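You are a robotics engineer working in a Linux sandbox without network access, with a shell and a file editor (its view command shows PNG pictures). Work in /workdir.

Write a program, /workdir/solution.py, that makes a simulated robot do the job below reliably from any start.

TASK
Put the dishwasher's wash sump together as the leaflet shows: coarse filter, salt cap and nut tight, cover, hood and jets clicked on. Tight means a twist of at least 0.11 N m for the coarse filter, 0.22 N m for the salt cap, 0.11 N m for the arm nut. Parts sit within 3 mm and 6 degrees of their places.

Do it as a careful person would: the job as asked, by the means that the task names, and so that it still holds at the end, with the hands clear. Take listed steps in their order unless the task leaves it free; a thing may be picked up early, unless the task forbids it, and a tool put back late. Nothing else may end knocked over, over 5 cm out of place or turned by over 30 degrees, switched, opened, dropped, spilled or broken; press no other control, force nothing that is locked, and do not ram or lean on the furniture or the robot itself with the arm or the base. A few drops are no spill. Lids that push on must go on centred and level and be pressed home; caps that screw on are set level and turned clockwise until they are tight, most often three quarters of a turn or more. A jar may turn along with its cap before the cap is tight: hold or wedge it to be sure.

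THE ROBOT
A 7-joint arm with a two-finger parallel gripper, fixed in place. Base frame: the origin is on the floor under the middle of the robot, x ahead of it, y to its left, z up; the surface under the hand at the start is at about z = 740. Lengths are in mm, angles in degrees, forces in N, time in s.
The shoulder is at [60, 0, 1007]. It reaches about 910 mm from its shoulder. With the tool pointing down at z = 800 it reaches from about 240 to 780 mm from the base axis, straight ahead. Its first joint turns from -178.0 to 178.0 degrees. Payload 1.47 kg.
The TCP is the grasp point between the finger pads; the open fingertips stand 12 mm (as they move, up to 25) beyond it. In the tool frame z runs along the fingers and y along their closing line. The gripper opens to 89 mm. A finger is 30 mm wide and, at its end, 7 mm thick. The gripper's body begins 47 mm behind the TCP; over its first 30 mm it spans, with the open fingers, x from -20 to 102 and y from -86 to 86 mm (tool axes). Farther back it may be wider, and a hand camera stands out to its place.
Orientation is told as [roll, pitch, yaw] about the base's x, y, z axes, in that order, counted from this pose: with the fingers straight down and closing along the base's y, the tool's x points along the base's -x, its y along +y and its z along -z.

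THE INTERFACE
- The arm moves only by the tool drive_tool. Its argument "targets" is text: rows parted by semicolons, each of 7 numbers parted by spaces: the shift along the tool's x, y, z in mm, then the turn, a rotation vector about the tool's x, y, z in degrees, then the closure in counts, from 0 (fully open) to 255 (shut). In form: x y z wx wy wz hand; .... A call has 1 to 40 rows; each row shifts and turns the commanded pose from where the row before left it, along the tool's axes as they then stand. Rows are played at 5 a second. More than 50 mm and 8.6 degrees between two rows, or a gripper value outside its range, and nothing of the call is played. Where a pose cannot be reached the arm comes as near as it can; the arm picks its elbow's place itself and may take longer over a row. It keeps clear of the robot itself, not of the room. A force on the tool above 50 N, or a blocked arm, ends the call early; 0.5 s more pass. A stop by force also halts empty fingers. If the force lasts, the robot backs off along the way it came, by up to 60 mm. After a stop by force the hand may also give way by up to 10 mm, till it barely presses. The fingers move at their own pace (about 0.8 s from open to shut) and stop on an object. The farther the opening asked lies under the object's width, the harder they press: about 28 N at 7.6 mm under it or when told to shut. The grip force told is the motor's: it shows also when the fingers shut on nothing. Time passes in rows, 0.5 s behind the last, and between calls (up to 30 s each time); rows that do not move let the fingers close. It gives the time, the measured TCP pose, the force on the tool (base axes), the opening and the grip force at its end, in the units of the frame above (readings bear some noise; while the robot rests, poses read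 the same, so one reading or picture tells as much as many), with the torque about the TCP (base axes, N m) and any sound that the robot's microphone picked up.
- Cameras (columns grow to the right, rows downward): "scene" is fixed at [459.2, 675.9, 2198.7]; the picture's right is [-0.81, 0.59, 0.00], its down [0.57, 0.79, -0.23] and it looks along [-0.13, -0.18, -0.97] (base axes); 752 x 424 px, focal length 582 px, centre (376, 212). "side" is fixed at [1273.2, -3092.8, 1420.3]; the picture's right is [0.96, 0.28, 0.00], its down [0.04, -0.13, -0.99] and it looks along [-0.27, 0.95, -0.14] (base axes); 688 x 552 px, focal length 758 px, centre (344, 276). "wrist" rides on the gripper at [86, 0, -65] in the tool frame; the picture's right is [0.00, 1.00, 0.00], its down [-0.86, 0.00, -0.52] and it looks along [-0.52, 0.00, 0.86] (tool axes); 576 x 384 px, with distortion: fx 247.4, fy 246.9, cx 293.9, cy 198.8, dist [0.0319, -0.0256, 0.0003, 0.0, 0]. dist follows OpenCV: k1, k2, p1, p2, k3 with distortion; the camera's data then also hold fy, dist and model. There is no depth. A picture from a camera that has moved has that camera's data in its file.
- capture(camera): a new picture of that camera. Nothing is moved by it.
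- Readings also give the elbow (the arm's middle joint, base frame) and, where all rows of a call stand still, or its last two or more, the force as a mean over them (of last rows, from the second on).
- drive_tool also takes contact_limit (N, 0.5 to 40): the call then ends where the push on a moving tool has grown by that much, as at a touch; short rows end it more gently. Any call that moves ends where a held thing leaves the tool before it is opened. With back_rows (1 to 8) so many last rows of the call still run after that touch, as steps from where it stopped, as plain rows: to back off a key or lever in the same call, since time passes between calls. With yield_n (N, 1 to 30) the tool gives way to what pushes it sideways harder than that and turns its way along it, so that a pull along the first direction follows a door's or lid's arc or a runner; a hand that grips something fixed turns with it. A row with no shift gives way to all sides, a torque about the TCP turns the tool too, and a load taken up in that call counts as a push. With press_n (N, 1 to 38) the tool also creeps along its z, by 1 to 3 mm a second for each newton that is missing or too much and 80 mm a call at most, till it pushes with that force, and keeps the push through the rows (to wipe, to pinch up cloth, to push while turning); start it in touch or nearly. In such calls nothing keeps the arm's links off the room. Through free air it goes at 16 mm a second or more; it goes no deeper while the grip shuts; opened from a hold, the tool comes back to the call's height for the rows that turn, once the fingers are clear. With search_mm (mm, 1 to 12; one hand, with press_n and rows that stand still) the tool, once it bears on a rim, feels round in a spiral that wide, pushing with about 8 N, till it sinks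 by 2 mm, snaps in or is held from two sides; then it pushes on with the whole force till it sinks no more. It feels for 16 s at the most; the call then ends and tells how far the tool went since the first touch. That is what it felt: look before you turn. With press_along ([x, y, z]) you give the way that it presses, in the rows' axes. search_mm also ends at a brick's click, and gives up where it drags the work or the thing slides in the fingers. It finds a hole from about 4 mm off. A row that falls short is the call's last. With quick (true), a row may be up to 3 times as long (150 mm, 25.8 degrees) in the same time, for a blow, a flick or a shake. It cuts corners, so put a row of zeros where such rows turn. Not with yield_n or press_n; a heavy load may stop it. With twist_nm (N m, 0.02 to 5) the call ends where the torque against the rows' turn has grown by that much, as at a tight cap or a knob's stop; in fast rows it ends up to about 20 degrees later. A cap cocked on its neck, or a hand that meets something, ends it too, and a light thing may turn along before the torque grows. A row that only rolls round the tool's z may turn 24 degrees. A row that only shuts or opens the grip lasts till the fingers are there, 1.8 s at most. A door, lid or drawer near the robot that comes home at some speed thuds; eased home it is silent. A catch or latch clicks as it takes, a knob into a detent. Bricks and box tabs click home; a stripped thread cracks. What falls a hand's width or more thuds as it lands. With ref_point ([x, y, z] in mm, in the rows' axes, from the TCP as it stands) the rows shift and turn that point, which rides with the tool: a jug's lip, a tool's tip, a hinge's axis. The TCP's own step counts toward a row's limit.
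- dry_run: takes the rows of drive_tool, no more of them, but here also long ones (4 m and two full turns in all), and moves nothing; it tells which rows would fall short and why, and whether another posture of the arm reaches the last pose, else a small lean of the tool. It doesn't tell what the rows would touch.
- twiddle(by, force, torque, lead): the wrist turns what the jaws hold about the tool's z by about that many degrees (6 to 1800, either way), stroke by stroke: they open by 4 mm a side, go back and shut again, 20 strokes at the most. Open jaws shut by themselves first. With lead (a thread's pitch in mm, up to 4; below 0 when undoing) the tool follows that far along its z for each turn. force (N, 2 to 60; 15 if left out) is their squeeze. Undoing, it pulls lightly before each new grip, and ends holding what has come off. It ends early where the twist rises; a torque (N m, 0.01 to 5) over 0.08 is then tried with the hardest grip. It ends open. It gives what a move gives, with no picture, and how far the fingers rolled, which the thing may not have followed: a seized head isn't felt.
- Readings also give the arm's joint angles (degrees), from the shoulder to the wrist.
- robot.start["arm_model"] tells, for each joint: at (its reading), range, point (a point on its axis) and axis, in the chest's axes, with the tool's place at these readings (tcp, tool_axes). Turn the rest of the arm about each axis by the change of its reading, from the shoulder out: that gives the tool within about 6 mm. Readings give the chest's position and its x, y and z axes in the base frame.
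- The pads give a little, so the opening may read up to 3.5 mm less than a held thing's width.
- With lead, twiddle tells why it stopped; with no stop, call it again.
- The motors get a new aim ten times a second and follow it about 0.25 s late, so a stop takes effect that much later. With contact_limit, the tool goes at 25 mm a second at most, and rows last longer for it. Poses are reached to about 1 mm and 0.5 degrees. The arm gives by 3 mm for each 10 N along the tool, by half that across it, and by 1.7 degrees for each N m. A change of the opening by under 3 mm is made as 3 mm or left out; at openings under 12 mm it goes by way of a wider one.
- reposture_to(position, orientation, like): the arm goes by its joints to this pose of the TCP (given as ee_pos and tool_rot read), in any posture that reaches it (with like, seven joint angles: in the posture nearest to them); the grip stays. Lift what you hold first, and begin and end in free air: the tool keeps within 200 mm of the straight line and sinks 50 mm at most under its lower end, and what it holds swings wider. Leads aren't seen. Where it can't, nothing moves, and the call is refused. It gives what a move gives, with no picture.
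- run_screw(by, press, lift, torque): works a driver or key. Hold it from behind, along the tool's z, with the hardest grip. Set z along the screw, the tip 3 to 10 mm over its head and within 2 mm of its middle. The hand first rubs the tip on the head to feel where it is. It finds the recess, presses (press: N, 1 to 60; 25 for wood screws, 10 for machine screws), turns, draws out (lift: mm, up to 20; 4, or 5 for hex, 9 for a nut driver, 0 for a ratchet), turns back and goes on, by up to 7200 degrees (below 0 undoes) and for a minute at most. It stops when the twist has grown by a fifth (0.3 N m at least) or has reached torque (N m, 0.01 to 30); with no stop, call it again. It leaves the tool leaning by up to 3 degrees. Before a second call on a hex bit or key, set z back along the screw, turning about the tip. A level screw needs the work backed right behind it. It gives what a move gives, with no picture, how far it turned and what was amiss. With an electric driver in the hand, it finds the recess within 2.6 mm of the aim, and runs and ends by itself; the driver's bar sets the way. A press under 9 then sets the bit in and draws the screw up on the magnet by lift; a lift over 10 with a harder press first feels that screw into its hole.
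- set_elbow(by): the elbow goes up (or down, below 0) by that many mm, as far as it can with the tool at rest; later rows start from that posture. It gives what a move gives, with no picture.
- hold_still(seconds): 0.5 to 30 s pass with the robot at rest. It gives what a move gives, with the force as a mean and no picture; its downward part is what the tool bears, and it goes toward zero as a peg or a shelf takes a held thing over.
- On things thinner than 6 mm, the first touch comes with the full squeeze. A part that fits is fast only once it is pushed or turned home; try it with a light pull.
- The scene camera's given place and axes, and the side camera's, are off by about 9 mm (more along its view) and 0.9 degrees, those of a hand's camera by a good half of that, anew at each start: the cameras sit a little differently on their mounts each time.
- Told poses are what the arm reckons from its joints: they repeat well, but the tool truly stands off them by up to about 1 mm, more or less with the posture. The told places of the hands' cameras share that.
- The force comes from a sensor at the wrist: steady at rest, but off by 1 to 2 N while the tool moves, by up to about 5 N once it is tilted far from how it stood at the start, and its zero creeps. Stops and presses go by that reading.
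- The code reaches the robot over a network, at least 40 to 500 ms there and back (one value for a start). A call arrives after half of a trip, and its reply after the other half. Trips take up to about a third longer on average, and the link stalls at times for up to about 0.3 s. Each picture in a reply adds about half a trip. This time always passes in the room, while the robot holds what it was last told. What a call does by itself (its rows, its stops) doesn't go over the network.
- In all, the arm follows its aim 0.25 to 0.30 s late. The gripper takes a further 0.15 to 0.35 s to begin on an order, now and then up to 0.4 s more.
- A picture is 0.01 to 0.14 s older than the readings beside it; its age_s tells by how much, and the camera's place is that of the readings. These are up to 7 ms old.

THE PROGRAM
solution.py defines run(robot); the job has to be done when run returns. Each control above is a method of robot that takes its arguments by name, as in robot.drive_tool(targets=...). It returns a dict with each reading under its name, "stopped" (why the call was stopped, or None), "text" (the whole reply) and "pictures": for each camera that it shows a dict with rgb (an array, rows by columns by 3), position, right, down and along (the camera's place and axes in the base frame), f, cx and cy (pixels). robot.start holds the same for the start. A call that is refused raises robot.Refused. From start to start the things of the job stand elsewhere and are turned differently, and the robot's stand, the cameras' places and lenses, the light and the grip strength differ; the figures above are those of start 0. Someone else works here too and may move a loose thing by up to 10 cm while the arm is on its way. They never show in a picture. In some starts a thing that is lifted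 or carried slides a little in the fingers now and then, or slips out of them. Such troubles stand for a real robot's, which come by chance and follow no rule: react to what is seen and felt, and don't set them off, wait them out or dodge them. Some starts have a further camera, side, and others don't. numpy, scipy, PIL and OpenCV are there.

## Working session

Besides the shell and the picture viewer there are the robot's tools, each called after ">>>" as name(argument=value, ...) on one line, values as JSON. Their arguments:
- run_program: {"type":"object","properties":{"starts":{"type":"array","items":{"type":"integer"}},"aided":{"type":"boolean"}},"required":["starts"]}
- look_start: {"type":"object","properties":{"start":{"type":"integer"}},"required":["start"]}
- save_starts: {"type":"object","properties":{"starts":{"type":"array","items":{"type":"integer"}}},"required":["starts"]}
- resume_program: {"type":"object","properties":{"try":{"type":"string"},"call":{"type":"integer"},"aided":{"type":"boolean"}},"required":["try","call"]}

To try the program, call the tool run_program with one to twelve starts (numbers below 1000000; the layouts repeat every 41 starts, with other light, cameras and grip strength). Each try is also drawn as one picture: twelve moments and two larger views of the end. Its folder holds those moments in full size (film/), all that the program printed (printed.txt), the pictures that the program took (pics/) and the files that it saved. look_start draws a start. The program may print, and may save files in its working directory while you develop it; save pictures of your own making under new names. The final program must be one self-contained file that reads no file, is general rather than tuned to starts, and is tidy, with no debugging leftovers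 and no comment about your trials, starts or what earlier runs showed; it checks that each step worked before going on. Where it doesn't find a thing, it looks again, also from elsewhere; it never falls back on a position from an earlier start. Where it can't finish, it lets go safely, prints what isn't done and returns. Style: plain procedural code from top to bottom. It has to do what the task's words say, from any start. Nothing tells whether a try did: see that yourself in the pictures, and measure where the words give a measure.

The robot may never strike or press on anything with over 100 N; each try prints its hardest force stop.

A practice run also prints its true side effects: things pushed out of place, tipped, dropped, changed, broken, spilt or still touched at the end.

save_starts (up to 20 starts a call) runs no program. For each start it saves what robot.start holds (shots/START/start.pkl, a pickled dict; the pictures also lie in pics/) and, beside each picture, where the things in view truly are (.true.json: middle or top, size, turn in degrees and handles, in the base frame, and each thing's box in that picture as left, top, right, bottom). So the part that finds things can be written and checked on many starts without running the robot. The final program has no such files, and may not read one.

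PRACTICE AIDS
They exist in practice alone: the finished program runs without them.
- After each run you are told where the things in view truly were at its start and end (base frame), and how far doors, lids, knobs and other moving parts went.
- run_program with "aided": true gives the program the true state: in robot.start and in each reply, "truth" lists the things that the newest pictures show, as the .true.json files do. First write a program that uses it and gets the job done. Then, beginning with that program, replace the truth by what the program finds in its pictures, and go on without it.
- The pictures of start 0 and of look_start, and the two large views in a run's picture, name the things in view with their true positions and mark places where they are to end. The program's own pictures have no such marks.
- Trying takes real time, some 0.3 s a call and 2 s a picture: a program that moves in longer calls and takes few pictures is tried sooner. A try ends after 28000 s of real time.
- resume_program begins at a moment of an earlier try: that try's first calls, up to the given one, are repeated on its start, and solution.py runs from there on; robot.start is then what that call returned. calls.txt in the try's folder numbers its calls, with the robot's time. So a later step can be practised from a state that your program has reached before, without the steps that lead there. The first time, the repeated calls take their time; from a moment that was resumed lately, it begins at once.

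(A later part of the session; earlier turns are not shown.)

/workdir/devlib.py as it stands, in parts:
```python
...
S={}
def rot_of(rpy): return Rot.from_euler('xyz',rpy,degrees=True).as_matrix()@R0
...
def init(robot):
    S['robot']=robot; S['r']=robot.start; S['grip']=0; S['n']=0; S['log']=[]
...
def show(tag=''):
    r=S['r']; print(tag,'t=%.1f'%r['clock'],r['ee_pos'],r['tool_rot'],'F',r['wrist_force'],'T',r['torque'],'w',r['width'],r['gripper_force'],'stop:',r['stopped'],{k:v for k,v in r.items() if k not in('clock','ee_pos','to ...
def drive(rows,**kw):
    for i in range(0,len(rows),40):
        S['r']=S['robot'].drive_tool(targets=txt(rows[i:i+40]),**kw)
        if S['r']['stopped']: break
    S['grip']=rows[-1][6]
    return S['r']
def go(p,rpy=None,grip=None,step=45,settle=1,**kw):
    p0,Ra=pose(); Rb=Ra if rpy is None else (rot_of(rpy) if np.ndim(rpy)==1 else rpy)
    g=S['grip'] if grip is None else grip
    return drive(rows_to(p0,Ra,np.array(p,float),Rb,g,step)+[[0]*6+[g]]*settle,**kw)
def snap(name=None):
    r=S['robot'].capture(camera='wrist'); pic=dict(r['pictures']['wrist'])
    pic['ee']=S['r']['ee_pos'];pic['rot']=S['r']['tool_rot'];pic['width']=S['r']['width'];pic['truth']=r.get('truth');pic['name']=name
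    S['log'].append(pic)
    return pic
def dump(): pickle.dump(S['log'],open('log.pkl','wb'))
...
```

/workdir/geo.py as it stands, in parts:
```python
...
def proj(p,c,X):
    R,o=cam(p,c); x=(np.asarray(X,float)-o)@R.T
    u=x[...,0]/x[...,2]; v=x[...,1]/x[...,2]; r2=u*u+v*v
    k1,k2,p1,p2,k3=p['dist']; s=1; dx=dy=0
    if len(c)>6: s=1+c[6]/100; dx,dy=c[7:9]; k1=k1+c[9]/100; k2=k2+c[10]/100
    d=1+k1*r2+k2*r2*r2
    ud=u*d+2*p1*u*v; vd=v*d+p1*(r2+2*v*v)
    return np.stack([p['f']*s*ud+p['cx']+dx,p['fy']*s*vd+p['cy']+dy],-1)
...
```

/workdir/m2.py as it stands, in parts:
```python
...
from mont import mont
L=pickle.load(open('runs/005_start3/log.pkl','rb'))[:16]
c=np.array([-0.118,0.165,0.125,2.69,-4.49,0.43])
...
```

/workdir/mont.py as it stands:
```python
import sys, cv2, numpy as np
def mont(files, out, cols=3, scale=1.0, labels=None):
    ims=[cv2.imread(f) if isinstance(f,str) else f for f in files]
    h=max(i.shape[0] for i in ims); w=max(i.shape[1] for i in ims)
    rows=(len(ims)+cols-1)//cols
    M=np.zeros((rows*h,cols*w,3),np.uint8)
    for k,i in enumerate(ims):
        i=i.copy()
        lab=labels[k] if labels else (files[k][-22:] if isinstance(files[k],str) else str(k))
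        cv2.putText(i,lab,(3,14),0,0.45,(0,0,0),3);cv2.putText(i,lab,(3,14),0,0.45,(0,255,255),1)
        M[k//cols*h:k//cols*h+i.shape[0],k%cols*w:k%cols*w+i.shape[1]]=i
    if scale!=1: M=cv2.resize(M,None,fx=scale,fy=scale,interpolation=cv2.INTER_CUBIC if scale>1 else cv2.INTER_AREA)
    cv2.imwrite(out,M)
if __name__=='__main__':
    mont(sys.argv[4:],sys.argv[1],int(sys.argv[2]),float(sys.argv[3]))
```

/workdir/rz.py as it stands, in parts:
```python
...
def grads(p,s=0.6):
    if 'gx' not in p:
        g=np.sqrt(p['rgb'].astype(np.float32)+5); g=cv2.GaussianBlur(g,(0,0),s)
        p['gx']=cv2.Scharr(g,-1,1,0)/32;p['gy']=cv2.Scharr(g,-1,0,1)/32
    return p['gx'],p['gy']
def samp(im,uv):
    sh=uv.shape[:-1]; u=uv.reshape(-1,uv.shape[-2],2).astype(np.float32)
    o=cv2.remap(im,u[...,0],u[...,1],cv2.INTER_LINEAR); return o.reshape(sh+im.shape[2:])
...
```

View /workdir/v/a.png

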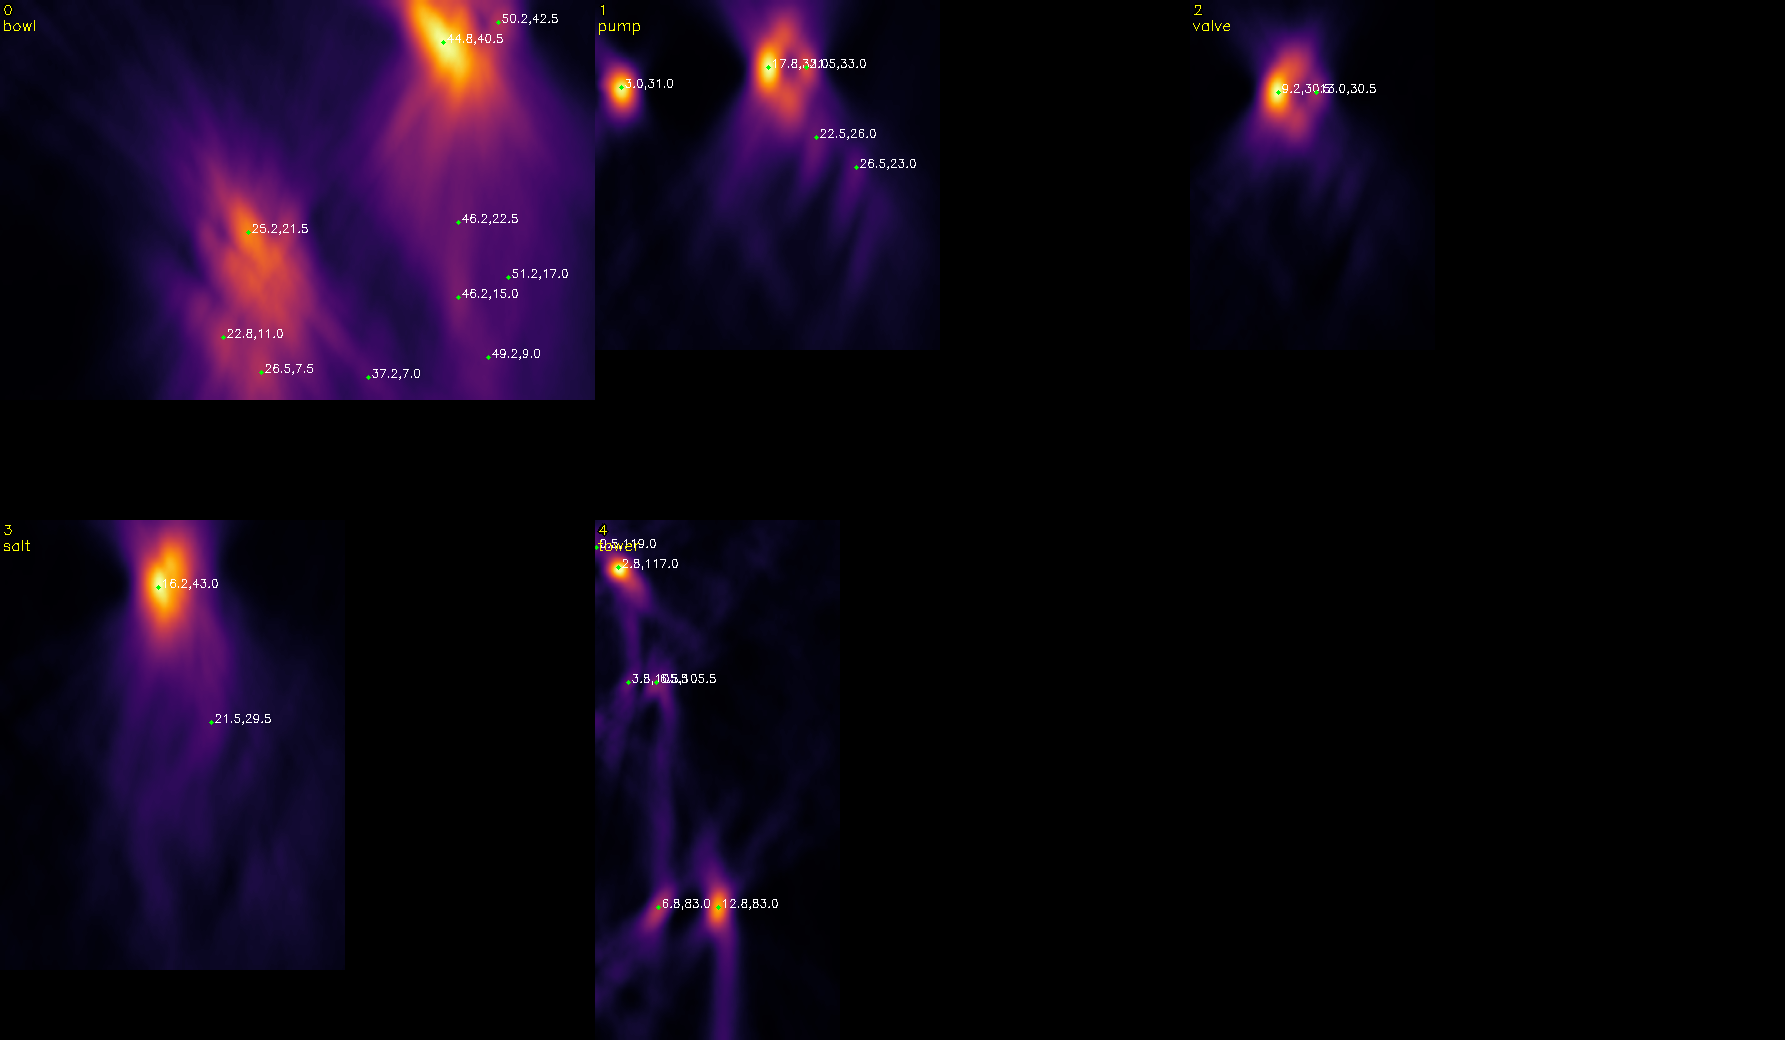

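```bash
cd /workdir; cat > m3.py <<'EOF'
from rz import *
from mont import mont
import sys
def edges(p,c,X,N,pol,span):
    """search along projected normal for strongest gradient of polarity pol"""
    gx,gy=grads(p)
    uv=proj(p,c,X)
    T=np.cross([0,0,1.],N); d=proj(p,c,X+0.1*T)-uv; d/=np.linalg.norm(d,axis=-1,keepdims=True)
    n=np.c_[d[:,1],-d[:,0]]; n*=np.sign(((proj(p,c,X+0.1*N)-uv)*n).sum(1))[:,None]
    s=np.arange(-span,span+.01,0.25); q=uv[:,None]+s[:,None]*n[:,None]
    g=(samp(gx,q)*n[:,None,:1]+samp(gy,q)*n[:,None,1:])
    g=pol*g.mean(-1) if pol else np.linalg.norm(g,axis=-1)
    k=g.argmax(1); m=g.max(1); ok=(k>0)&(k<len(s)-1)&(m>0.15)&(uv[:,0]>4)&(uv[:,0]<571)&(uv[:,1]>4)&(uv[:,1]<379)
    w=np.maximum(0,g-0.7*m[:,None])*(abs(s-s[k][:,None])<1.6); off=(w*s).sum(1)/(w.sum(1)+1e-9)
    return uv+off[:,None]*n,n,ok
if __name__=='__main__':
  L=pickle.load(open('runs/005_start3/log.pkl','rb'))[:16]
  c=np.array([-0.118,0.165,0.125,2.69,-4.49,0.43,0,0,0,0,0])
  C=np.array([[453,116,780,45],[410.9,33.5,773,17.8],[406.7,-22.3,770.5,9.2],[489.7,-14,783,16.2],[486.7,43.4,823,12.8]])
  pol=[1,1,1,1,0]
  th=np.linspace(0,2*np.pi,48,endpoint=False);e=np.c_[np.cos(th),np.sin(th),0*th]
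  for nf in (6,7,11):
   for span in (4,2.5,1.5,1.5):
    obs=[[edges(p,c,q[:3]+q[3]*e,e,s,span) for q,s in zip(C,pol)] for p in L]
    U=[np.concatenate([o[0] for o in ob]) for ob in obs];Nn=[np.concatenate([o[1] for o in ob]) for ob in obs];OK=[np.concatenate([o[2] for o in ob]) for ob in obs]
    def res(x,flat=True):
        cc=np.r_[x[:nf],np.zeros(11-nf)];CC=x[nf:].reshape(-1,4);X=(CC[:,None,:3]+CC[:,None,3:]*e).reshape(-1,3)
        o=[((proj(p,cc,X)-u)*n).sum(1)*k for p,u,n,k in zip(L,U,Nn,OK)]
        return np.concatenate(o) if flat else o
    r=least_squares(res,np.r_[c[:nf],C.ravel()],loss='cauchy',f_scale=0.4,max_nfev=8)
    c=np.r_[r.x[:nf],np.zeros(11-nf)];C=r.x[nf:].reshape(-1,4)
   print(nf,c.round(2),np.median(abs(r.fun[r.fun!=0])),r.cost);print(C.round(2))
   if nf==6:
    pickle.dump((c,C),open('fit3.pkl','wb'))
    for p,u,n,k in zip(L,U,Nn,OK):
        X=(C[:,None,:3]+C[:,None,3:]*e).reshape(-1,3)
        rr=least_squares(lambda d:((proj(p,c,X+d)-u)*n).sum(1)[k],np.zeros(3),loss='cauchy',f_scale=0.3)
        print(p['rot'],rr.x.round(2),np.median(abs(rr.fun)).round(2),k.sum())
EOF
time python3 m3.py
```

```text
6 [ 0.17  0.37 -0.06  3.71 -6.03 -5.66  0.    0.    0.    0.    0.  ] 0.16245372068481098 86.56348954140196
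[[453.64 114.95 782.8   45.89]
 [409.38  33.61 772.68  18.31]
 [405.35 -23.56 770.74   9.46]
 [491.5  -15.69 782.86  16.87]
 [487.45  43.06 823.62  13.14]]
[-0.2, 0.0, -20.0] [-0.01  0.13  0.34] 0.13 235
[0.3, -14.9, -20.2] [ 0.   -0.08  0.07] 0.15 230
[-0.2, -0.1, -60.0] [-0.07  0.07 -0.28] 0.14 227
[0.2, -14.8, -60.1] [ 0.03 -0.01 -0.15] 0.16 217
[0.2, -0.3, -99.8] [-0.05 -0.3  -0.02] 0.12 203
[0.2, -14.9, -100.2] [-0.11 -0.39 -0.1 ] 0.22 204
[-0.3, -0.3, -139.9] [-0.06  0.12 -0.46] 0.18 231
[0.3, 20.1, -139.9] [ 0.09 -0.02  0.14] 0.1 232
[0.0, 0.0, 179.8] [-0.09 -0.03 -0.11] 0.14 226
[-0.1, 19.9, -179.8] [-0.18  0.08  0.12] 0.11 231
[-0.1, 0.1, 139.8] [-0.16 -0.01 -0.06] 0.11 227
[0.1, 19.7, 140.1] [ 0.21  0.09 -0.04] 0.12 236
[0.1, 0.2, 100.3] [-0.14 -0.16 -0.14] 0.11 226
[-0.2, -15.0, 99.7] [ 0.07 -0.14  0.06] 0.13 221
[0.0, -0.2, 60.1] [0.09 0.   0.06] 0.12 223
[-0.2, -14.9, 60.3] [-0.07  0.12  0.03] 0.17 229
7 [ 0.17  0.37 -0.06  3.7  -6.03 -5.64  0.03  0.    0.    0.    0.  ] 0.16229517105513264 86.47587346370226
[[453.65 114.92 782.8   45.87]
 [409.4   33.62 772.68  18.31]
 [405.37 -23.53 770.74   9.46]
 [491.49 -15.67 782.85  16.87]
 [487.45  43.07 823.6   13.13]]
11 [-0.18  0.46 -0.1   3.78 -6.1  -7.58 -0.67 -0.38 -1.58 -2.14  9.96] 0.1591643173598884 85.42336576697609
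[[453.45 115.89 782.99  46.56]
 [408.44  33.42 772.71  18.6 ]
 [404.32 -24.58 770.74   9.59]
 [491.74 -16.68 783.04  17.13]
 [487.67  42.96 824.31  13.32]]
real	0m3.412s
user	0m5.882s
sys	0m0.143s
```

```bash
cd /workdir; cat > e3.py <<'EOF'
def run(robot):
    init(robot)
    go([400,170,950],[0,0,-40])
    x,y=385,215
    go([x,y,790],[0,0,-90]); show('hover')
    for g in (0,30,60,90,120,150,180,210,230,255):
        drive([[0]*6+[g]]); show('grip %d'%g); snap('g%d'%g)
        go([x,y,772]); 
        r=drive([[0,0,2,0,0,0,g]]*14,contact_limit=3); show('touch')
        S['r']=robot.hold_still(seconds=0.6); show('still')
        r=drive([[0,0,0,0,0,0,g]]*2); show('zero')
        r=drive([[0,0,-10,0,0,0,g]]+[[0]*6+[g]]); show('up10')
        go([x,y,790])
    for i in range(8):
        drive([[0,0,0,0,0,0,255]]); show('z')
    for i in range(8):
        drive([[0.3,0,0,0,0,0,255]]); show('x.3')
    for i in range(5):
        go([x,y,790],[0,0,-90]); show('go')
    dump()
EOF
cat devlib.py e3.py > solution.py
```

```text
(no output)
```

>>> run_program(starts=[3])

```text
start 3: the program ran to its end; ended at 122 s after 103 calls; force stops 0; side effects: none; picture: runs/006_start3/film.png
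truly, at the start (base frame, mm): fine filter middle [505.0, 311.0, 763.0], turned -55.0 degrees; filter plate middle [326.0, 304.0, 749.0], turned -65.0 degrees; pump impeller middle [432.0, 370.0, 757.0], turned -79.0 degrees; pump seal middle [590.0, -213.0, 751.0], turned -95.0 degrees; check valve middle [270.0, -271.0, 756.0], turned -31.0 degrees; salt seal middle [506.0, -206.0, 751.0], turned -95.0 degrees; bearing ring middle [431.0, -200.0, 751.0], turned -95.0 degrees; spray arm middle [286.0, 47.0, 752.0], turned -88.0 degrees; coarse filter middle [565.0, 226.0, 764.0], turned -146.0 degrees; pump cover middle [624.0, 340.0, 753.0], turned 133.0 degrees; valve hood middle [370.0, -147.0, 754.0], turned -148.0 degrees; salt cap middle [573.0, -87.0, 750.0], turned -105.0 degrees; arm nut middle [449.0, -271.0, 749.0], turned 22.0 degrees; spray jet middle [338.0, 9.0, 748.0], turned 106.0 degrees; spray jet middle [265.0, -150.0, 748.0], turned -167.0 degrees; spray jet middle [403.0, -89.0, 748.0], turned -168.0 degrees
truly, at the end (base frame, mm): fine filter middle [505.0, 311.0, 763.0], turned -55.0 degrees; filter plate middle [326.0, 304.0, 749.0], turned -65.0 degrees; spray arm middle [286.0, 47.0, 752.0], turned -88.0 degrees; coarse filter middle [565.0, 226.0, 764.0], turned -146.0 degrees; pump cover middle [624.0, 340.0, 753.0], turned 133.0 degrees; valve hood middle [370.0, -147.0, 754.0], turned -148.0 degrees; salt cap middle [573.0, -87.0, 750.0], turned -105.0 degrees; sump leaflet middle [760.0, 65.0, 873.0], turned -97.0 degrees; ring rest middle [511.0, -206.0, 744.0], turned -95.0 degrees
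2, 0.0, -90.1] F [-0.5, 0.2, -0.1] T [-0.03, -0.06, 0.0] w 0.0 22.9 stop: None {'mean force': [-0.42, 0.25, -0.05], "joints allow a turn about the tool's z of": [270.0, -110.0]}
x.3 t=110.0 [384.4, 215.3, 789.2] [-0.2, 0.0, -90.1] F [-0.1, 0.4, -0.1] T [-0.06, 0.0, 0.0] w 0.0 22.1 stop: None {"joints allow a turn about the tool's z of": [270.0, -110.0]}
x.3 t=110.9 [384.4, 215.2, 789.2] [-0.2, 0.0, -90.1] F [-0.1, 0.4, -0.1] T [-0.06, 0.0, 0.0] w 0.0 22.4 stop: None {"joints allow a turn about the tool's z of": [270.0, -110.0]}
x.3 t=111.8 [384.6, 216.2, 789.2] [-0.2, -0.1, -90.1] F [0.1, 0.2, -0.3] T [-0.02, 0.01, 0.0] w 0.0 22.2 stop: None {"joints allow a turn about the tool's z of": [270.0, -110.0]}
x.3 t=112.8 [384.6, 216.2, 789.2] [-0.2, 0.0, -90.1] F [0.0, 0.2, -0.2] T [-0.03, 0.0, 0.0] w 0.0 22.3 stop: None {"joints allow a turn about the tool's z of": [270.0, -110.0]}
x.3 t=113.7 [384.5, 216.2, 789.2] [-0.2, 0.0, -90.1] F [0.1, 0.3, -0.2] T [-0.05, 0.01, 0.0] w 0.0 22.8 stop: None {"joints allow a turn about the tool's z of": [270.0, -110.0]}
x.3 t=114.7 [384.9, 217.2, 789.4] [-0.2, 0.0, -90.1] F [-0.3, 0.3, -0.1] T [-0.05, -0.04, 0.0] w 0.0 22.4 stop: None {"joints allow a turn about the tool's z of": [270.0, -110.0]}
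x.3 t=115.6 [384.9, 217.1, 789.4] [-0.2, 0.0, -90.1] F [-0.3, 0.3, -0.1] T [-0.05, -0.03, 0.0] w 0.0 22.8 stop: None {"joints allow a turn about the tool's z of": [270.0, -110.0]}
x.3 t=116.6 [384.9, 217.1, 789.4] [-0.2, 0.0, -90.1] F [-0.3, 0.3, -0.1] T [-0.04, -0.03, 0.0] w 0.0 22.7 stop: None {"joints allow a turn about the tool's z of": [270.0, -110.0]}
go t=117.8 [384.7, 216.1, 790.2] [-0.2, 0.0, -90.1] F [-0.2, 0.2, -0.1] T [-0.04, -0.03, 0.01] w 0.0 22.3 stop: None {"joints allow a turn about the tool's z of": [270.0, -110.0]}
go t=118.9 [385.1, 214.8, 790.3] [0.3, -0.2, -90.0] F [-0.1, 0.3, -0.1] T [-0.05, -0.01, 0.0] w 0.0 22.9 stop: None {"joints allow a turn about the tool's z of": [270.0, -110.0]}
go t=120.1 [385.2, 214.7, 789.2] [-0.2, 0.0, -90.0] F [-0.2, 0.2, -0.4] T [-0.02, -0.03, 0.0] w 0.0 22.1 stop: None {"joints allow a turn about the tool's z of": [270.0, -110.0]}
go t=121.2 [385.5, 214.8, 790.3] [-0.2, 0.0, -90.0] F [-0.2, 0.2, -0.1] T [-0.03, -0.02, 0.0] w 0.0 22.5 stop: None {"joints allow a turn about the tool's z of": [240.0, -110.0]}
go t=122.3 [384.2, 215.2, 790.3] [0.4, 0.3, -90.0] F [0.0, 0.3, -0.1] T [-0.04, 0.0, 0.0] w 0.0 22.7 stop: None {"joints allow a turn about the tool's z of": [270.0, -110.0]}
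```

```bash
cd /workdir; sed 's/{"joints.*//' $(ls -d runs/*|tail -1)/printed.txt
```

```text
hover t=4.5 [384.2, 215.4, 789.6] [-0.4, 0.1, -90.0] F [-0.2, 0.1, 0.3] T [-0.03, -0.02, 0.0] w 88.7 0.1 stop: None 
grip 0 t=5.4 [384.2, 215.3, 789.8] [-0.3, 0.2, -90.0] F [-0.2, 0.1, 0.3] T [-0.03, -0.03, 0.0] w 88.7 0.0 stop: None {'mean force': [-0.25, 0.19, 0.26], "joints allow a turn about the tool's z of": [270.0, -110.0]}
touch t=10.0 [385.4, 214.8, 752.6] [-0.3, 0.1, -90.0] F [-0.6, 0.5, 0.7] T [-0.06, -0.07, 0.02] w 88.7 0.0 stop: stopped in row 12: the force on the tool changed by as much as was asked; the commanded pose now lies on the row's line, as far along as the tool got 
still t=11.3 [385.5, 214.7, 752.6] [-0.3, 0.2, -90.0] F [-0.6, 0.5, 0.5] T [-0.06, -0.09, 0.02] w 88.7 0.1 stop: None {'mean force': [-0.63, 0.47, 0.5]}
zero t=12.5 [385.5, 214.7, 752.6] [-0.3, 0.2, -90.0] F [-0.5, 0.6, 0.4] T [-0.06, -0.08, 0.02] w 88.7 0.0 stop: None {'mean force': [-0.53, 0.5, 0.48], "joints allow a turn about the tool's z of": [280.0, -120.0]}
up10 t=13.6 [384.9, 213.8, 761.7] [-0.3, 0.2, -90.0] F [-0.3, 0.2, 0.1] T [-0.04, -0.05, 0.0] w 88.7 0.1 stop: None 
grip 30 t=16.1 [385.0, 215.3, 790.7] [-0.3, -0.1, -90.0] F [-0.2, 0.1, 0.0] T [-0.02, -0.03, 0.0] w 78.0 0.1 stop: None {'mean force': [-0.31, 0.2, -0.13], "joints allow a turn about the tool's z of": [270.0, -110.0]}
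touch t=20.2 [385.6, 215.9, 756.6] [-0.2, -0.1, -90.0] F [-0.4, 0.3, 0.7] T [0.0, -0.08, 0.01] w 78.0 0.5 stop: stopped in row 10: the force on the tool changed by as much as was asked; the commanded pose now lies on the row's line, as far along as the tool got 
still t=21.5 [385.7, 215.8, 756.6] [-0.2, -0.1, -90.0] F [-0.5, 0.4, 0.4] T [0.0, -0.09, 0.01] w 78.0 0.6 stop: None {'mean force': [-0.41, 0.44, 0.61]}
zero t=22.6 [385.7, 215.8, 756.6] [-0.2, -0.1, -90.0] F [-0.3, 0.4, 0.5] T [-0.02, -0.07, 0.01] w 78.0 0.5 stop: None {'mean force': [-0.4, 0.44, 0.58], "joints allow a turn about the tool's z of": [280.0, -120.0]}
up10 t=23.8 [385.5, 215.6, 765.7] [-0.2, -0.1, -90.0] F [-0.2, 0.4, -0.2] T [-0.06, -0.03, 0.0] w 78.0 0.2 stop: None 
grip 60 t=26.3 [385.3, 214.6, 790.4] [-0.3, -0.1, -90.1] F [-0.4, 0.4, -0.4] T [-0.07, -0.05, 0.01] w 67.9 0.1 stop: None {'mean force': [-0.31, 0.45, -0.4], "joints allow a turn about the tool's z of": [270.0, -110.0]}
touch t=30.1 [385.2, 215.6, 759.2] [-0.2, -0.1, -90.1] F [-0.8, -0.2, 1.3] T [0.0, -0.06, 0.0] w 67.9 0.1 stop: stopped in row 9: the force on the tool changed by as much as was asked; the commanded pose now lies on the row's line, as far along as the tool got 
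still t=31.4 [385.2, 215.6, 759.2] [-0.2, 0.0, -90.1] F [-0.4, 0.1, 0.9] T [-0.02, -0.04, 0.01] w 67.9 0.3 stop: None {'mean force': [-0.53, 0.07, 1.01]}
zero t=32.6 [385.2, 215.6, 759.2] [-0.2, 0.0, -90.1] F [-0.6, 0.1, 0.9] T [-0.01, -0.06, 0.0] w 67.9 0.4 stop: None {'mean force': [-0.51, 0.09, 1.01], "joints allow a turn about the tool's z of": [280.0, -120.0]}
up10 t=33.7 [384.7, 214.9, 769.5] [-0.2, -0.1, -90.0] F [-0.1, 0.4, 0.0] T [-0.06, -0.01, 0.0] w 67.9 0.1 stop: None 
grip 90 t=36.2 [385.1, 215.1, 789.7] [-0.2, -0.1, -90.1] F [-0.5, 0.1, 0.0] T [-0.01, -0.07, 0.01] w 58.0 0.0 stop: None {'mean force': [-0.41, 0.18, -0.03], "joints allow a turn about the tool's z of": [270.0, -110.0]}
touch t=39.9 [385.3, 215.4, 761.5] [-0.2, -0.1, -90.1] F [-0.5, 0.1, 0.8] T [-0.01, -0.05, 0.0] w 58.0 0.0 stop: stopped in row 8: the force on the tool changed by as much as was asked; the commanded pose now lies on the row's line, as far along as the tool got 
still t=41.2 [385.2, 215.4, 761.5] [-0.2, 0.0, -90.1] F [-0.3, 0.2, 0.7] T [-0.02, -0.04, 0.0] w 58.0 0.2 stop: None {'mean force': [-0.34, 0.19, 0.72]}
zero t=42.4 [385.3, 215.4, 761.5] [-0.2, 0.0, -90.1] F [-0.4, 0.2, 0.7] T [-0.02, -0.06, 0.0] w 58.0 0.0 stop: None {'mean force': [-0.33, 0.19, 0.7], "joints allow a turn about the tool's z of": [280.0, -120.0]}
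up10 t=43.5 [384.3, 215.0, 771.9] [-0.2, -0.1, -90.1] F [-0.2, 0.3, 0.0] T [-0.05, -0.04, 0.0] w 58.0 0.2 stop: None 
grip 120 t=46.0 [385.3, 214.8, 790.0] [-0.2, 0.0, -90.1] F [-0.4, 0.1, -0.2] T [-0.01, -0.06, 0.0] w 46.7 0.1 stop: None {'mean force': [-0.35, 0.1, -0.16], "joints allow a turn about the tool's z of": [270.0, -110.0]}
touch t=49.4 [385.3, 215.1, 763.4] [-0.2, 0.0, -90.1] F [-0.4, 0.4, 0.6] T [-0.05, -0.05, 0.02] w 46.7 0.1 stop: stopped in row 6: the force on the tool changed by as much as was asked; the commanded pose now lies on the row's line, as far along as the tool got 
still t=50.7 [385.3, 215.1, 763.4] [-0.2, 0.0, -90.1] F [-0.6, 0.4, 0.4] T [-0.07, -0.07, 0.01] w 46.7 0.1 stop: None {'mean force': [-0.6, 0.34, 0.47]}
zero t=51.9 [385.3, 215.1, 763.4] [-0.2, 0.0, -90.1] F [-0.6, 0.3, 0.4] T [-0.05, -0.08, 0.01] w 46.7 0.1 stop: None {'mean force': [-0.57, 0.34, 0.38], "joints allow a turn about the tool's z of": [280.0, -120.0]}
up10 t=53.0 [385.6, 215.0, 773.2] [-0.3, -0.1, -90.1] F [-0.3, 0.0, -0.1] T [0.01, -0.03, 0.0] w 46.7 0.0 stop: None 
grip 150 t=55.5 [384.6, 214.7, 789.8] [-0.2, 0.0, -90.1] F [-0.2, 0.3, 0.0] T [-0.04, -0.02, 0.01] w 36.8 0.0 stop: None {'mean force': [-0.23, 0.31, -0.07], "joints allow a turn about the tool's z of": [270.0, -110.0]}
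touch t=58.9 [385.4, 215.6, 764.5] [-0.2, 0.0, -90.1] F [-0.7, 0.3, 0.7] T [-0.02, -0.06, 0.01] w 36.8 0.1 stop: stopped in row 6: the force on the tool changed by as much as was asked; the commanded pose now lies on the row's line, as far along as the tool got 
still t=60.2 [385.4, 215.6, 764.5] [-0.2, 0.0, -90.1] F [-0.5, 0.2, 0.6] T [-0.02, -0.04, 0.01] w 36.8 0.1 stop: None {'mean force': [-0.61, 0.21, 0.62]}
zero t=61.3 [385.4, 215.6, 764.5] [-0.2, 0.0, -90.1] F [-0.6, 0.2, 0.5] T [-0.02, -0.06, 0.01] w 36.8 0.1 stop: None {'mean force': [-0.57, 0.18, 0.57], "joints allow a turn about the tool's z of": [280.0, -120.0]}
up10 t=62.5 [385.2, 215.4, 774.2] [-0.2, 0.0, -90.1] F [-0.1, 0.2, 0.0] T [-0.02, -0.01, 0.01] w 36.8 0.1 stop: None 
grip 180 t=65.0 [384.7, 215.0, 790.1] [-0.2, 0.0, -90.1] F [-0.1, 0.2, 0.0] T [-0.04, -0.01, 0.0] w 26.1 0.1 stop: None {'mean force': [-0.11, 0.17, -0.03], "joints allow a turn about the tool's z of": [270.0, -110.0]}
touch t=68.3 [386.0, 215.5, 765.1] [-0.2, 0.0, -90.1] F [0.0, 0.3, 0.0] T [-0.05, 0.0, 0.0] w 26.1 0.0 stop: stopped in row 6: the force on the tool changed by as much as was asked; the commanded pose now lies on the row's line, as far along as the tool got 
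still t=69.6 [384.8, 215.9, 765.1] [-0.2, 0.0, -90.1] F [-0.3, 0.2, 0.3] T [-0.03, -0.03, 0.01] w 26.1 0.1 stop: None {'mean force': [-0.2, 0.24, 0.36]}
zero t=70.8 [384.9, 215.9, 765.1] [-0.2, 0.0, -90.1] F [-0.2, 0.4, 0.2] T [-0.05, -0.03, 0.01] w 26.1 0.1 stop: None {'mean force': [-0.25, 0.28, 0.22], "joints allow a turn about the tool's z of": [280.0, -120.0]}
up10 t=71.9 [384.7, 215.4, 775.0] [-0.2, 0.0, -90.1] F [-0.1, 0.1, 0.1] T [-0.03, -0.01, 0.0] w 26.1 0.0 stop: None 
grip 210 t=74.4 [385.7, 215.1, 789.9] [-0.2, 0.0, -90.1] F [-0.3, 0.2, 0.0] T [-0.03, -0.03, 0.0] w 15.9 0.1 stop: None {'mean force': [-0.27, 0.23, 0.0], "joints allow a turn about the tool's z of": [270.0, -110.0]}
touch t=77.6 [385.2, 214.9, 765.3] [-0.2, -0.1, -90.1] F [-0.3, 0.1, 0.9] T [-0.01, -0.02, 0.01] w 15.9 0.2 stop: stopped in row 5: the force on the tool changed by as much as was asked; the commanded pose now lies on the row's line, as far along as the tool got 
still t=78.9 [385.1, 214.8, 765.3] [-0.2, 0.0, -90.1] F [-0.2, 0.0, 0.6] T [0.01, -0.03, 0.01] w 15.9 0.1 stop: None {'mean force': [-0.28, 0.09, 0.57]}
zero t=80.1 [385.2, 214.8, 765.3] [-0.2, 0.0, -90.1] F [-0.3, 0.0, 0.5] T [0.01, -0.03, 0.01] w 15.9 0.2 stop: None {'mean force': [-0.25, 0.04, 0.54], "joints allow a turn about the tool's z of": [280.0, -120.0]}
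up10 t=81.2 [384.8, 214.6, 775.4] [-0.2, 0.0, -90.1] F [0.2, 0.1, 0.0] T [-0.01, 0.04, 0.0] w 15.9 0.1 stop: None 
grip 230 t=83.7 [385.2, 215.5, 789.3] [-0.2, 0.0, -90.1] F [-0.1, 0.0, 0.1] T [0.0, 0.0, -0.01] w 8.1 0.1 stop: None {'mean force': [-0.1, 0.18, 0.25], "joints allow a turn about the tool's z of": [270.0, -110.0]}
touch t=87.0 [385.3, 214.3, 764.9] [-0.2, -0.1, -90.1] F [0.0, 0.2, 0.7] T [-0.05, 0.0, 0.0] w 8.1 0.1 stop: stopped in row 6: the force on the tool changed by as much as was asked; the commanded pose now lies on the row's line, as far along as the tool got 
still t=88.4 [385.2, 214.3, 764.9] [-0.2, 0.0, -90.1] F [0.0, 0.2, 0.3] T [-0.06, -0.02, 0.0] w 8.1 0.1 stop: None {'mean force': [0.02, 0.17, 0.33]}
zero t=89.5 [385.2, 214.3, 764.9] [-0.2, 0.0, -90.1] F [0.0, 0.2, 0.3] T [-0.06, 0.0, 0.0] w 8.1 0.0 stop: None {'mean force': [0.0, 0.19, 0.3], "joints allow a turn about the tool's z of": [280.0, -120.0]}
up10 t=90.7 [384.8, 214.6, 774.4] [-0.2, 0.0, -90.1] F [-0.3, 0.5, 0.3] T [-0.07, -0.03, 0.01] w 8.1 0.1 stop: None 
grip 255 t=93.2 [384.8, 215.4, 790.3] [-0.2, 0.0, -90.1] F [-0.3, 0.2, 0.1] T [-0.02, -0.04, 0.0] w 0.0 22.6 stop: None {'mean force': [-0.31, 0.22, 0.15], "joints allow a turn about the tool's z of": [270.0, -110.0]}
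touch t=96.5 [385.0, 214.9, 764.3] [-0.2, -0.1, -90.1] F [-0.2, 0.2, 0.6] T [-0.04, -0.01, 0.0] w 0.0 22.4 stop: stopped in row 6: the force on the tool changed by as much as was asked; the commanded pose now lies on the row's line, as far along as the tool got 
still t=97.8 [385.0, 214.9, 764.3] [-0.2, 0.0, -90.1] F [-0.1, 0.2, 0.2] T [-0.02, 0.0, 0.0] w 0.0 22.1 stop: None {'mean force': [-0.19, 0.28, 0.28]}
zero t=99.0 [385.0, 214.9, 764.3] [-0.2, 0.0, -90.1] F [-0.1, 0.2, 0.3] T [-0.04, -0.01, 0.0] w 0.0 23.3 stop: None {'mean force': [-0.19, 0.19, 0.21], "joints allow a turn about the tool's z of": [280.0, -120.0]}
up10 t=100.1 [385.4, 214.7, 774.8] [-0.2, 0.0, -90.1] F [-0.1, 0.3, -0.2] T [-0.05, -0.01, 0.01] w 0.0 22.6 stop: None 
z t=102.2 [385.3, 214.9, 789.4] [-0.2, 0.0, -90.1] F [-0.4, 0.2, 0.1] T [-0.03, -0.05, 0.0] w 0.0 23.1 stop: None {'mean force': [-0.42, 0.3, -0.05], "joints allow a turn about the tool's z of": [270.0, -110.0]}
z t=103.2 [385.3, 214.9, 789.4] [-0.2, 0.0, -90.1] F [-0.5, 0.3, -0.1] T [-0.04, -0.06, 0.0] w 0.0 22.8 stop: None {'mean force': [-0.43, 0.28, -0.04], "joints allow a turn about the tool's z of": [270.0, -110.0]}
z t=104.1 [385.3, 214.9, 789.4] [-0.2, 0.0, -90.1] F [-0.4, 0.3, 0.0] T [-0.03, -0.05, 0.0] w 0.0 22.8 stop: None {'mean force': [-0.43, 0.26, -0.02], "joints allow a turn about the tool's z of": [270.0, -110.0]}
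z t=105.1 [385.3, 214.9, 789.4] [-0.2, 0.0, -90.1] F [-0.4, 0.3, -0.1] T [-0.04, -0.05, 0.0] w 0.0 22.8 stop: None {'mean force': [-0.42, 0.27, -0.04], "joints allow a turn about the tool's z of": [270.0, -110.0]}
z t=106.0 [385.3, 214.9, 789.4] [-0.2, 0.0, -90.1] F [-0.4, 0.3, -0.2] T [-0.04, -0.05, 0.0] w 0.0 22.6 stop: None {'mean force': [-0.42, 0.28, -0.02], "joints allow a turn about the tool's z of": [270.0, -110.0]}
z t=107.0 [385.3, 214.9, 789.4] [-0.2, 0.0, -90.1] F [-0.4, 0.2, 0.0] T [-0.02, -0.04, 0.0] w 0.0 22.8 stop: None {'mean force': [-0.4, 0.27, -0.03], "joints allow a turn about the tool's z of": [270.0, -110.0]}
z t=107.9 [385.3, 214.9, 789.4] [-0.2, 0.0, -90.1] F [-0.4, 0.3, -0.1] T [-0.04, -0.05, 0.0] w 0.0 22.9 stop: None {'mean force': [-0.42, 0.26, -0.02], "joints allow a turn about the tool's z of": [270.0, -110.0]}
z t=109.0 [385.3, 214.9, 789.4] [-0.2, 0.0, -90.1] F [-0.5, 0.2, -0.1] T [-0.03, -0.06, 0.0] w 0.0 22.9 stop: None {'mean force': [-0.42, 0.25, -0.05], "joints allow a turn about the tool's z of": [270.0, -110.0]}
x.3 t=110.0 [384.4, 215.3, 789.2] [-0.2, 0.0, -90.1] F [-0.1, 0.4, -0.1] T [-0.06, 0.0, 0.0] w 0.0 22.1 stop: None 
x.3 t=110.9 [384.4, 215.2, 789.2] [-0.2, 0.0, -90.1] F [-0.1, 0.4, -0.1] T [-0.06, 0.0, 0.0] w 0.0 22.4 stop: None 
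x.3 t=111.8 [384.6, 216.2, 789.2] [-0.2, -0.1, -90.1] F [0.1, 0.2, -0.3] T [-0.02, 0.01, 0.0] w 0.0 22.2 stop: None 
x.3 t=112.8 [384.6, 216.2, 789.2] [-0.2, 0.0, -90.1] F [0.0, 0.2, -0.2] T [-0.03, 0.0, 0.0] w 0.0 22.3 stop: None 
x.3 t=113.7 [384.5, 216.2, 789.2] [-0.2, 0.0, -90.1] F [0.1, 0.3, -0.2] T [-0.05, 0.01, 0.0] w 0.0 22.8 stop: None 
x.3 t=114.7 [384.9, 217.2, 789.4] [-0.2, 0.0, -90.1] F [-0.3, 0.3, -0.1] T [-0.05, -0.04, 0.0] w 0.0 22.4 stop: None 
x.3 t=115.6 [384.9, 217.1, 789.4] [-0.2, 0.0, -90.1] F [-0.3, 0.3, -0.1] T [-0.05, -0.03, 0.0] w 0.0 22.8 stop: None 
x.3 t=116.6 [384.9, 217.1, 789.4] [-0.2, 0.0, -90.1] F [-0.3, 0.3, -0.1] T [-0.04, -0.03, 0.0] w 0.0 22.7 stop: None 
go t=117.8 [384.7, 216.1, 790.2] [-0.2, 0.0, -90.1] F [-0.2, 0.2, -0.1] T [-0.04, -0.03, 0.01] w 0.0 22.3 stop: None 
go t=118.9 [385.1, 214.8, 790.3] [0.3, -0.2, -90.0] F [-0.1, 0.3, -0.1] T [-0.05, -0.01, 0.0] w 0.0 22.9 stop: None 
go t=120.1 [385.2, 214.7, 789.2] [-0.2, 0.0, -90.0] F [-0.2, 0.2, -0.4] T [-0.02, -0.03, 0.0] w 0.0 22.1 stop: None 
go t=121.2 [385.5, 214.8, 790.3] [-0.2, 0.0, -90.0] F [-0.2, 0.2, -0.1] T [-0.03, -0.02, 0.0] w 0.0 22.5 stop: None 
go t=122.3 [384.2, 215.2, 790.3] [0.4, 0.3, -90.0] F [0.0, 0.3, -0.1] T [-0.04, 0.0, 0.0] w 0.0 22.7 stop: None 
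```

```bash
cd /workdir; python3 - <<'EOF'
import pickle,json,numpy as np
for s in range(30):
    T={}
    for c in ['wrist','scene','side']:
        try: t=json.load(open(f'shots/{s}/pics/000_{c}.true.json'))['things']
        except: continue
        for x in t: T[(x['name'],tuple(x['centre']))]=x
    o=[(round(np.hypot(c[0]-60,c[1])),n) for n,c in T if n not in('sump leaflet','plate hoop','prong tip','ring rest')]
    o.sort()
    arm=[x for x in T.values() if x['name']=='spray arm'][0]
    print(s,len(o),o[0],o[-3:],arm['yaw'],[x['yaw'] for x in T.values() if x['name']=='pump seal'])
EOF
```

```text
0 16 (315, 'spray jet') [(641, 'pump impeller'), (693, 'coarse filter'), (701, 'fine filter')] -44.0 [-51.0]
1 15 (418, 'spray jet') [(702, 'coarse filter'), (734, 'valve hood'), (743, 'fine filter')] -41.0 [-44.0]
2 15 (356, 'spray jet') [(698, 'salt cap'), (708, 'pump cover'), (780, 'coarse filter')] -44.0 [-41.0]
3 16 (231, 'spray arm') [(553, 'coarse filter'), (571, 'pump seal'), (659, 'pump cover')] -88.0 [-95.0]
4 14 (301, 'salt cap') [(606, 'pump cover'), (620, 'fine filter'), (642, 'arm nut')] -50.0 [-33.0]
5 14 (374, 'spray arm') [(666, 'spray jet'), (691, 'fine filter'), (757, 'valve hood')] -45.0 [-57.0]
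6 16 (393, 'arm nut') [(710, 'coarse filter'), (750, 'spray jet'), (788, 'fine filter')] -43.0 [-43.0]
7 16 (366, 'spray arm') [(663, 'fine filter'), (684, 'check valve'), (729, 'valve hood')] -43.0 [-45.0]
8 15 (292, 'spray jet') [(633, 'coarse filter'), (647, 'pump impeller'), (708, 'salt cap')] -42.0 [-55.0]
9 16 (326, 'spray jet') [(706, 'pump impeller'), (740, 'fine filter'), (761, 'valve hood')] -50.0 [-51.0]
10 16 (394, 'spray jet') [(703, 'pump cover'), (715, 'fine filter'), (832, 'valve hood')] -50.0 [-31.0]
11 16 (389, 'pump impeller') [(715, 'valve hood'), (722, 'pump seal'), (730, 'fine filter')] -40.0 [-58.0]
12 16 (375, 'spray arm') [(667, 'coarse filter'), (699, 'pump cover'), (718, 'spray jet')] -38.0 [-63.0]
13 13 (273, 'spray jet') [(630, 'check valve'), (645, 'pump cover'), (784, 'coarse filter')] -45.0 [-41.0]
14 14 (264, 'spray arm') [(569, 'fine filter'), (631, 'spray jet'), (659, 'pump cover')] 86.0 [-98.0]
15 15 (361, 'spray arm') [(635, 'fine filter'), (649, 'check valve'), (680, 'pump seal')] -45.0 [-27.0]
16 15 (259, 'spray arm') [(552, 'pump seal'), (553, 'fine filter'), (577, 'pump cover')] -90.0 [-93.0]
17 16 (416, 'spray arm') [(720, 'check valve'), (723, 'fine filter'), (829, 'coarse filter')] -46.0 [-45.0]
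18 16 (401, 'spray arm') [(702, 'coarse filter'), (721, 'fine filter'), (724, 'pump impeller')] -43.0 [-45.0]
19 15 (284, 'spray jet') [(612, 'pump seal'), (636, 'coarse filter'), (712, 'fine filter')] -45.0 [-49.0]
20 16 (232, 'spray arm') [(521, 'valve hood'), (556, 'pump seal'), (564, 'fine filter')] -91.0 [-98.0]
21 16 (313, 'spray jet') [(600, 'salt cap'), (620, 'coarse filter'), (791, 'pump cover')] -41.0 [-49.0]
22 16 (385, 'arm nut') [(670, 'pump impeller'), (683, 'pump cover'), (829, 'fine filter')] -40.0 [-45.0]
23 11 (337, 'spray arm') [(629, 'check valve'), (648, 'fine filter'), (716, 'pump cover')] -47.0 [-47.0]
24 16 (272, 'spray jet') [(662, 'arm nut'), (708, 'coarse filter'), (806, 'pump impeller')] -90.0 [-105.0]
25 16 (276, 'spray jet') [(585, 'pump cover'), (611, 'pump impeller'), (636, 'fine filter')] -85.0 [-88.0]
26 16 (204, 'check valve') [(527, 'coarse filter'), (558, 'pump impeller'), (583, 'valve hood')] -89.0 [-95.0]
27 16 (342, 'spray arm') [(753, 'pump impeller'), (771, 'spray jet'), (793, 'coarse filter')] 139.0 [-50.0]
28 16 (409, 'spray arm') [(689, 'salt cap'), (690, 'pump impeller'), (763, 'coarse filter')] -46.0 [-44.0]
29 12 (406, 'arm nut') [(632, 'pump seal'), (678, 'salt cap'), (680, 'coarse filter')] -46.0 [-47.0]
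```

```bash
cd /workdir; cat > e4.py <<'EOF'
def run(robot):
    init(robot)
    p=np.array([450,100,900.])
    S['r']=robot.reposture_to(position=list(p),orientation=[0,0,-90],like=[15,0,0,120,0,60,-70]); show('rep'); print(S['r']['text'])
    R=rot_of([0,0,-90])
    def mv(d,n=1,tag='',**kw):
        nonlocal p
        d=np.array(d,float); drive([[*(R.T@d/n),0,0,0,0]]*n,**kw); p=p+d
        r=S['r']; print(tag,d,n,'err',(np.array(r['ee_pos'])-p).round(1),r['tool_rot'],r['clock'],r['joint angles'])
    for i in range(4): mv([0,0,-5])
    for i in range(4): mv([0,0,5],5)
    for i in range(6): mv([0,0,-1])
    for i in range(3): mv([0,0,0])
    for i in range(4): mv([0,0,-10],5,'cl',contact_limit=5)
    for i in range(4): mv([0,0,20],1)
    for i in range(8): mv([0.25,0,0],1)
    for i in range(8): mv([-0.25,0,0],1)
    for i in range(4): mv([2,0,0],1); mv([-2,0,0],1)
    for i in range(3):
        S['r']=robot.reposture_to(position=list(p),orientation=[0,0,-90],like=S['r']['joint angles']); print('rep',(np.array(S['r']['ee_pos'])-p).round(1),S['r']['tool_rot'],S['r']['clock'])
        mv([0,0,0])
    print(robot.dry_run(targets='0 -400 100 0 0 0 0')['text'])
    print(robot.dry_run(targets='0 400 100 0 0 0 0')['text'])
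    print(robot.dry_run(targets='0 400 100 0 0 0 0').keys())
EOF
cat devlib.py e4.py > solution.py
```

```text
(no output)
```

>>> run_program(starts=[3], aided=true)

```text
start 3: the program ran to its end; ended at 62 s after 59 calls; force stops 0; side effects: none; picture: runs/007_start3/film.png
truly, at the start (base frame, mm): fine filter middle [505.0, 311.0, 763.0], turned -55.0 degrees; filter plate middle [326.0, 304.0, 749.0], turned -65.0 degrees; pump impeller middle [432.0, 370.0, 757.0], turned -79.0 degrees; pump seal middle [590.0, -213.0, 751.0], turned -95.0 degrees; check valve middle [270.0, -271.0, 756.0], turned -31.0 degrees; salt seal middle [506.0, -206.0, 751.0], turned -95.0 degrees; bearing ring middle [431.0, -200.0, 751.0], turned -95.0 degrees; spray arm middle [286.0, 47.0, 752.0], turned -88.0 degrees; coarse filter middle [565.0, 226.0, 764.0], turned -146.0 degrees; pump cover middle [624.0, 340.0, 753.0], turned 133.0 degrees; valve hood middle [370.0, -147.0, 754.0], turned -148.0 degrees; salt cap middle [573.0, -87.0, 750.0], turned -105.0 degrees; arm nut middle [449.0, -271.0, 749.0], turned 22.0 degrees; spray jet middle [338.0, 9.0, 748.0], turned 106.0 degrees; spray jet middle [265.0, -150.0, 748.0], turned -167.0 degrees; spray jet middle [403.0, -89.0, 748.0], turned -168.0 degrees
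truly, at the end (base frame, mm): fine filter middle [505.0, 311.0, 763.0], turned -55.0 degrees; filter plate middle [326.0, 304.0, 749.0], turned -65.0 degrees; pump seal middle [590.0, -213.0, 751.0], turned -95.0 degrees; check valve middle [270.0, -271.0, 756.0], turned -31.0 degrees; salt seal middle [506.0, -206.0, 751.0], turned -95.0 degrees; bearing ring middle [431.0, -200.0, 751.0], turned -95.0 degrees; spray arm middle [286.0, 47.0, 752.0], turned -88.0 degrees; coarse filter middle [565.0, 226.0, 764.0], turned -146.0 degrees; pump cover middle [624.0, 340.0, 753.0], turned 133.0 degrees; valve hood middle [370.0, -147.0, 754.0], turned -148.0 degrees; salt cap middle [573.0, -87.0, 750.0], turned -105.0 degrees; arm nut middle [449.0, -271.0, 749.0], turned 22.0 degrees; spray jet middle [338.0, 9.0, 748.0], turned 106.0 degrees; spray jet middle [403.0, -89.0, 748.0], turned -168.0 degrees; sump leaflet middle [760.0, 65.0, 873.0], turned -97.0 degrees; ring rest middle [511.0, -206.0, 744.0], turned -95.0 degrees
0.1] [0.0, -0.2, -89.8] 41.9 [15.6, -10.2, -1.1, 133.6, -0.5, 56.7, -75.4]
 [-0.25  0.    0.  ] 1 err [0.4 0.  0.1] [0.0, -0.2, -89.8] 42.9 [15.6, -10.2, -1.1, 133.6, -0.5, 56.7, -75.4]
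 [-0.25  0.    0.  ] 1 err [-0.5  0.5  0.2] [0.0, -0.2, -89.8] 43.8 [15.7, -10.4, -1.1, 133.8, -0.5, 56.7, -75.4]
 [-0.25  0.    0.  ] 1 err [-0.1  0.5  0.3] [0.0, -0.2, -89.8] 44.8 [15.7, -10.4, -1.1, 133.8, -0.5, 56.7, -75.4]
 [-0.25  0.    0.  ] 1 err [0.1 0.5 0.3] [0.0, -0.2, -89.8] 45.7 [15.7, -10.4, -1.1, 133.8, -0.5, 56.7, -75.4]
 [-0.25  0.    0.  ] 1 err [0.4 0.5 0.3] [0.0, -0.2, -89.8] 46.7 [15.7, -10.4, -1.1, 133.8, -0.5, 56.7, -75.4]
 [-0.25  0.    0.  ] 1 err [0.6 0.5 0.3] [0.0, -0.2, -89.8] 47.6 [15.7, -10.4, -1.1, 133.8, -0.5, 56.7, -75.4]
 [2. 0. 0.] 1 err [-0.2 -0.1  0.1] [0.0, -0.2, -89.8] 48.7 [15.6, -10.2, -1.2, 133.6, -0.5, 56.7, -75.4]
 [-2.  0.  0.] 1 err [ 0.3  0.5 -0.2] [0.0, -0.2, -89.8] 49.6 [15.7, -10.4, -1.1, 133.8, -0.5, 56.7, -75.3]
 [2. 0. 0.] 1 err [-0.3 -0.3 -0.2] [0.0, -0.2, -89.8] 50.6 [15.6, -10.2, -1.2, 133.6, -0.5, 56.7, -75.5]
 [-2.  0.  0.] 1 err [-0.2  0.4 -0.1] [0.0, -0.2, -89.8] 51.5 [15.7, -10.5, -1.1, 133.9, -0.5, 56.7, -75.3]
 [2. 0. 0.] 1 err [ 0.1 -0.2  0.1] [0.0, -0.2, -89.8] 52.4 [15.6, -10.1, -1.2, 133.5, -0.5, 56.7, -75.5]
 [-2.  0.  0.] 1 err [-0.4 -0.3 -0.2] [0.0, -0.2, -89.8] 53.4 [15.6, -10.6, -1.1, 134.0, -0.5, 56.6, -75.4]
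 [2. 0. 0.] 1 err [ 0.1 -0.2  0.2] [0.0, -0.2, -89.8] 54.3 [15.6, -10.1, -1.2, 133.5, -0.5, 56.7, -75.5]
 [-2.  0.  0.] 1 err [-0.5 -0.2 -0.1] [0.0, -0.2, -89.8] 55.3 [15.6, -10.6, -1.1, 134.0, -0.5, 56.6, -75.4]
rep [-0.2 -0.2  0.2] [0.0, -0.2, -89.8] 56.2
 [0. 0. 0.] 1 err [-0.2 -0.2  0.1] [0.0, -0.2, -89.8] 57.2 [15.6, -10.6, -1.1, 134.0, -0.5, 56.6, -75.4]
rep [-0.2 -0.2  0.1] [0.0, -0.2, -89.8] 58.1
 [0. 0. 0.] 1 err [-0.2 -0.2  0.2] [0.0, -0.2, -89.8] 59.1 [15.6, -10.6, -1.1, 134.0, -0.5, 56.7, -75.4]
rep [-0.2 -0.2  0.2] [0.0, -0.2, -89.8] 60.0
 [0. 0. 0.] 1 err [-0.2 -0.2  0.1] [0.0, -0.2, -89.8] 61.0 [15.6, -10.6, -1.1, 134.0, -0.5, 56.7, -75.4]
would fall short: row 1 (row 1: joint 2, 4 at its end (1 is at the shoulder); short by 87.0 mm and 0.0 degrees; no clear posture reaches the last pose from here; it does with the tool turned by [-30.0, 0.0, 0.0] degrees about the base axes)
would fall short: row 1 (row 1: the arm is stretched; short by 81.0 mm and 0.0 degrees; no clear posture reaches the last pose from here)
dict_keys(['stopped', 'text', 'would fall short', 'truth', 'pictures'])
```

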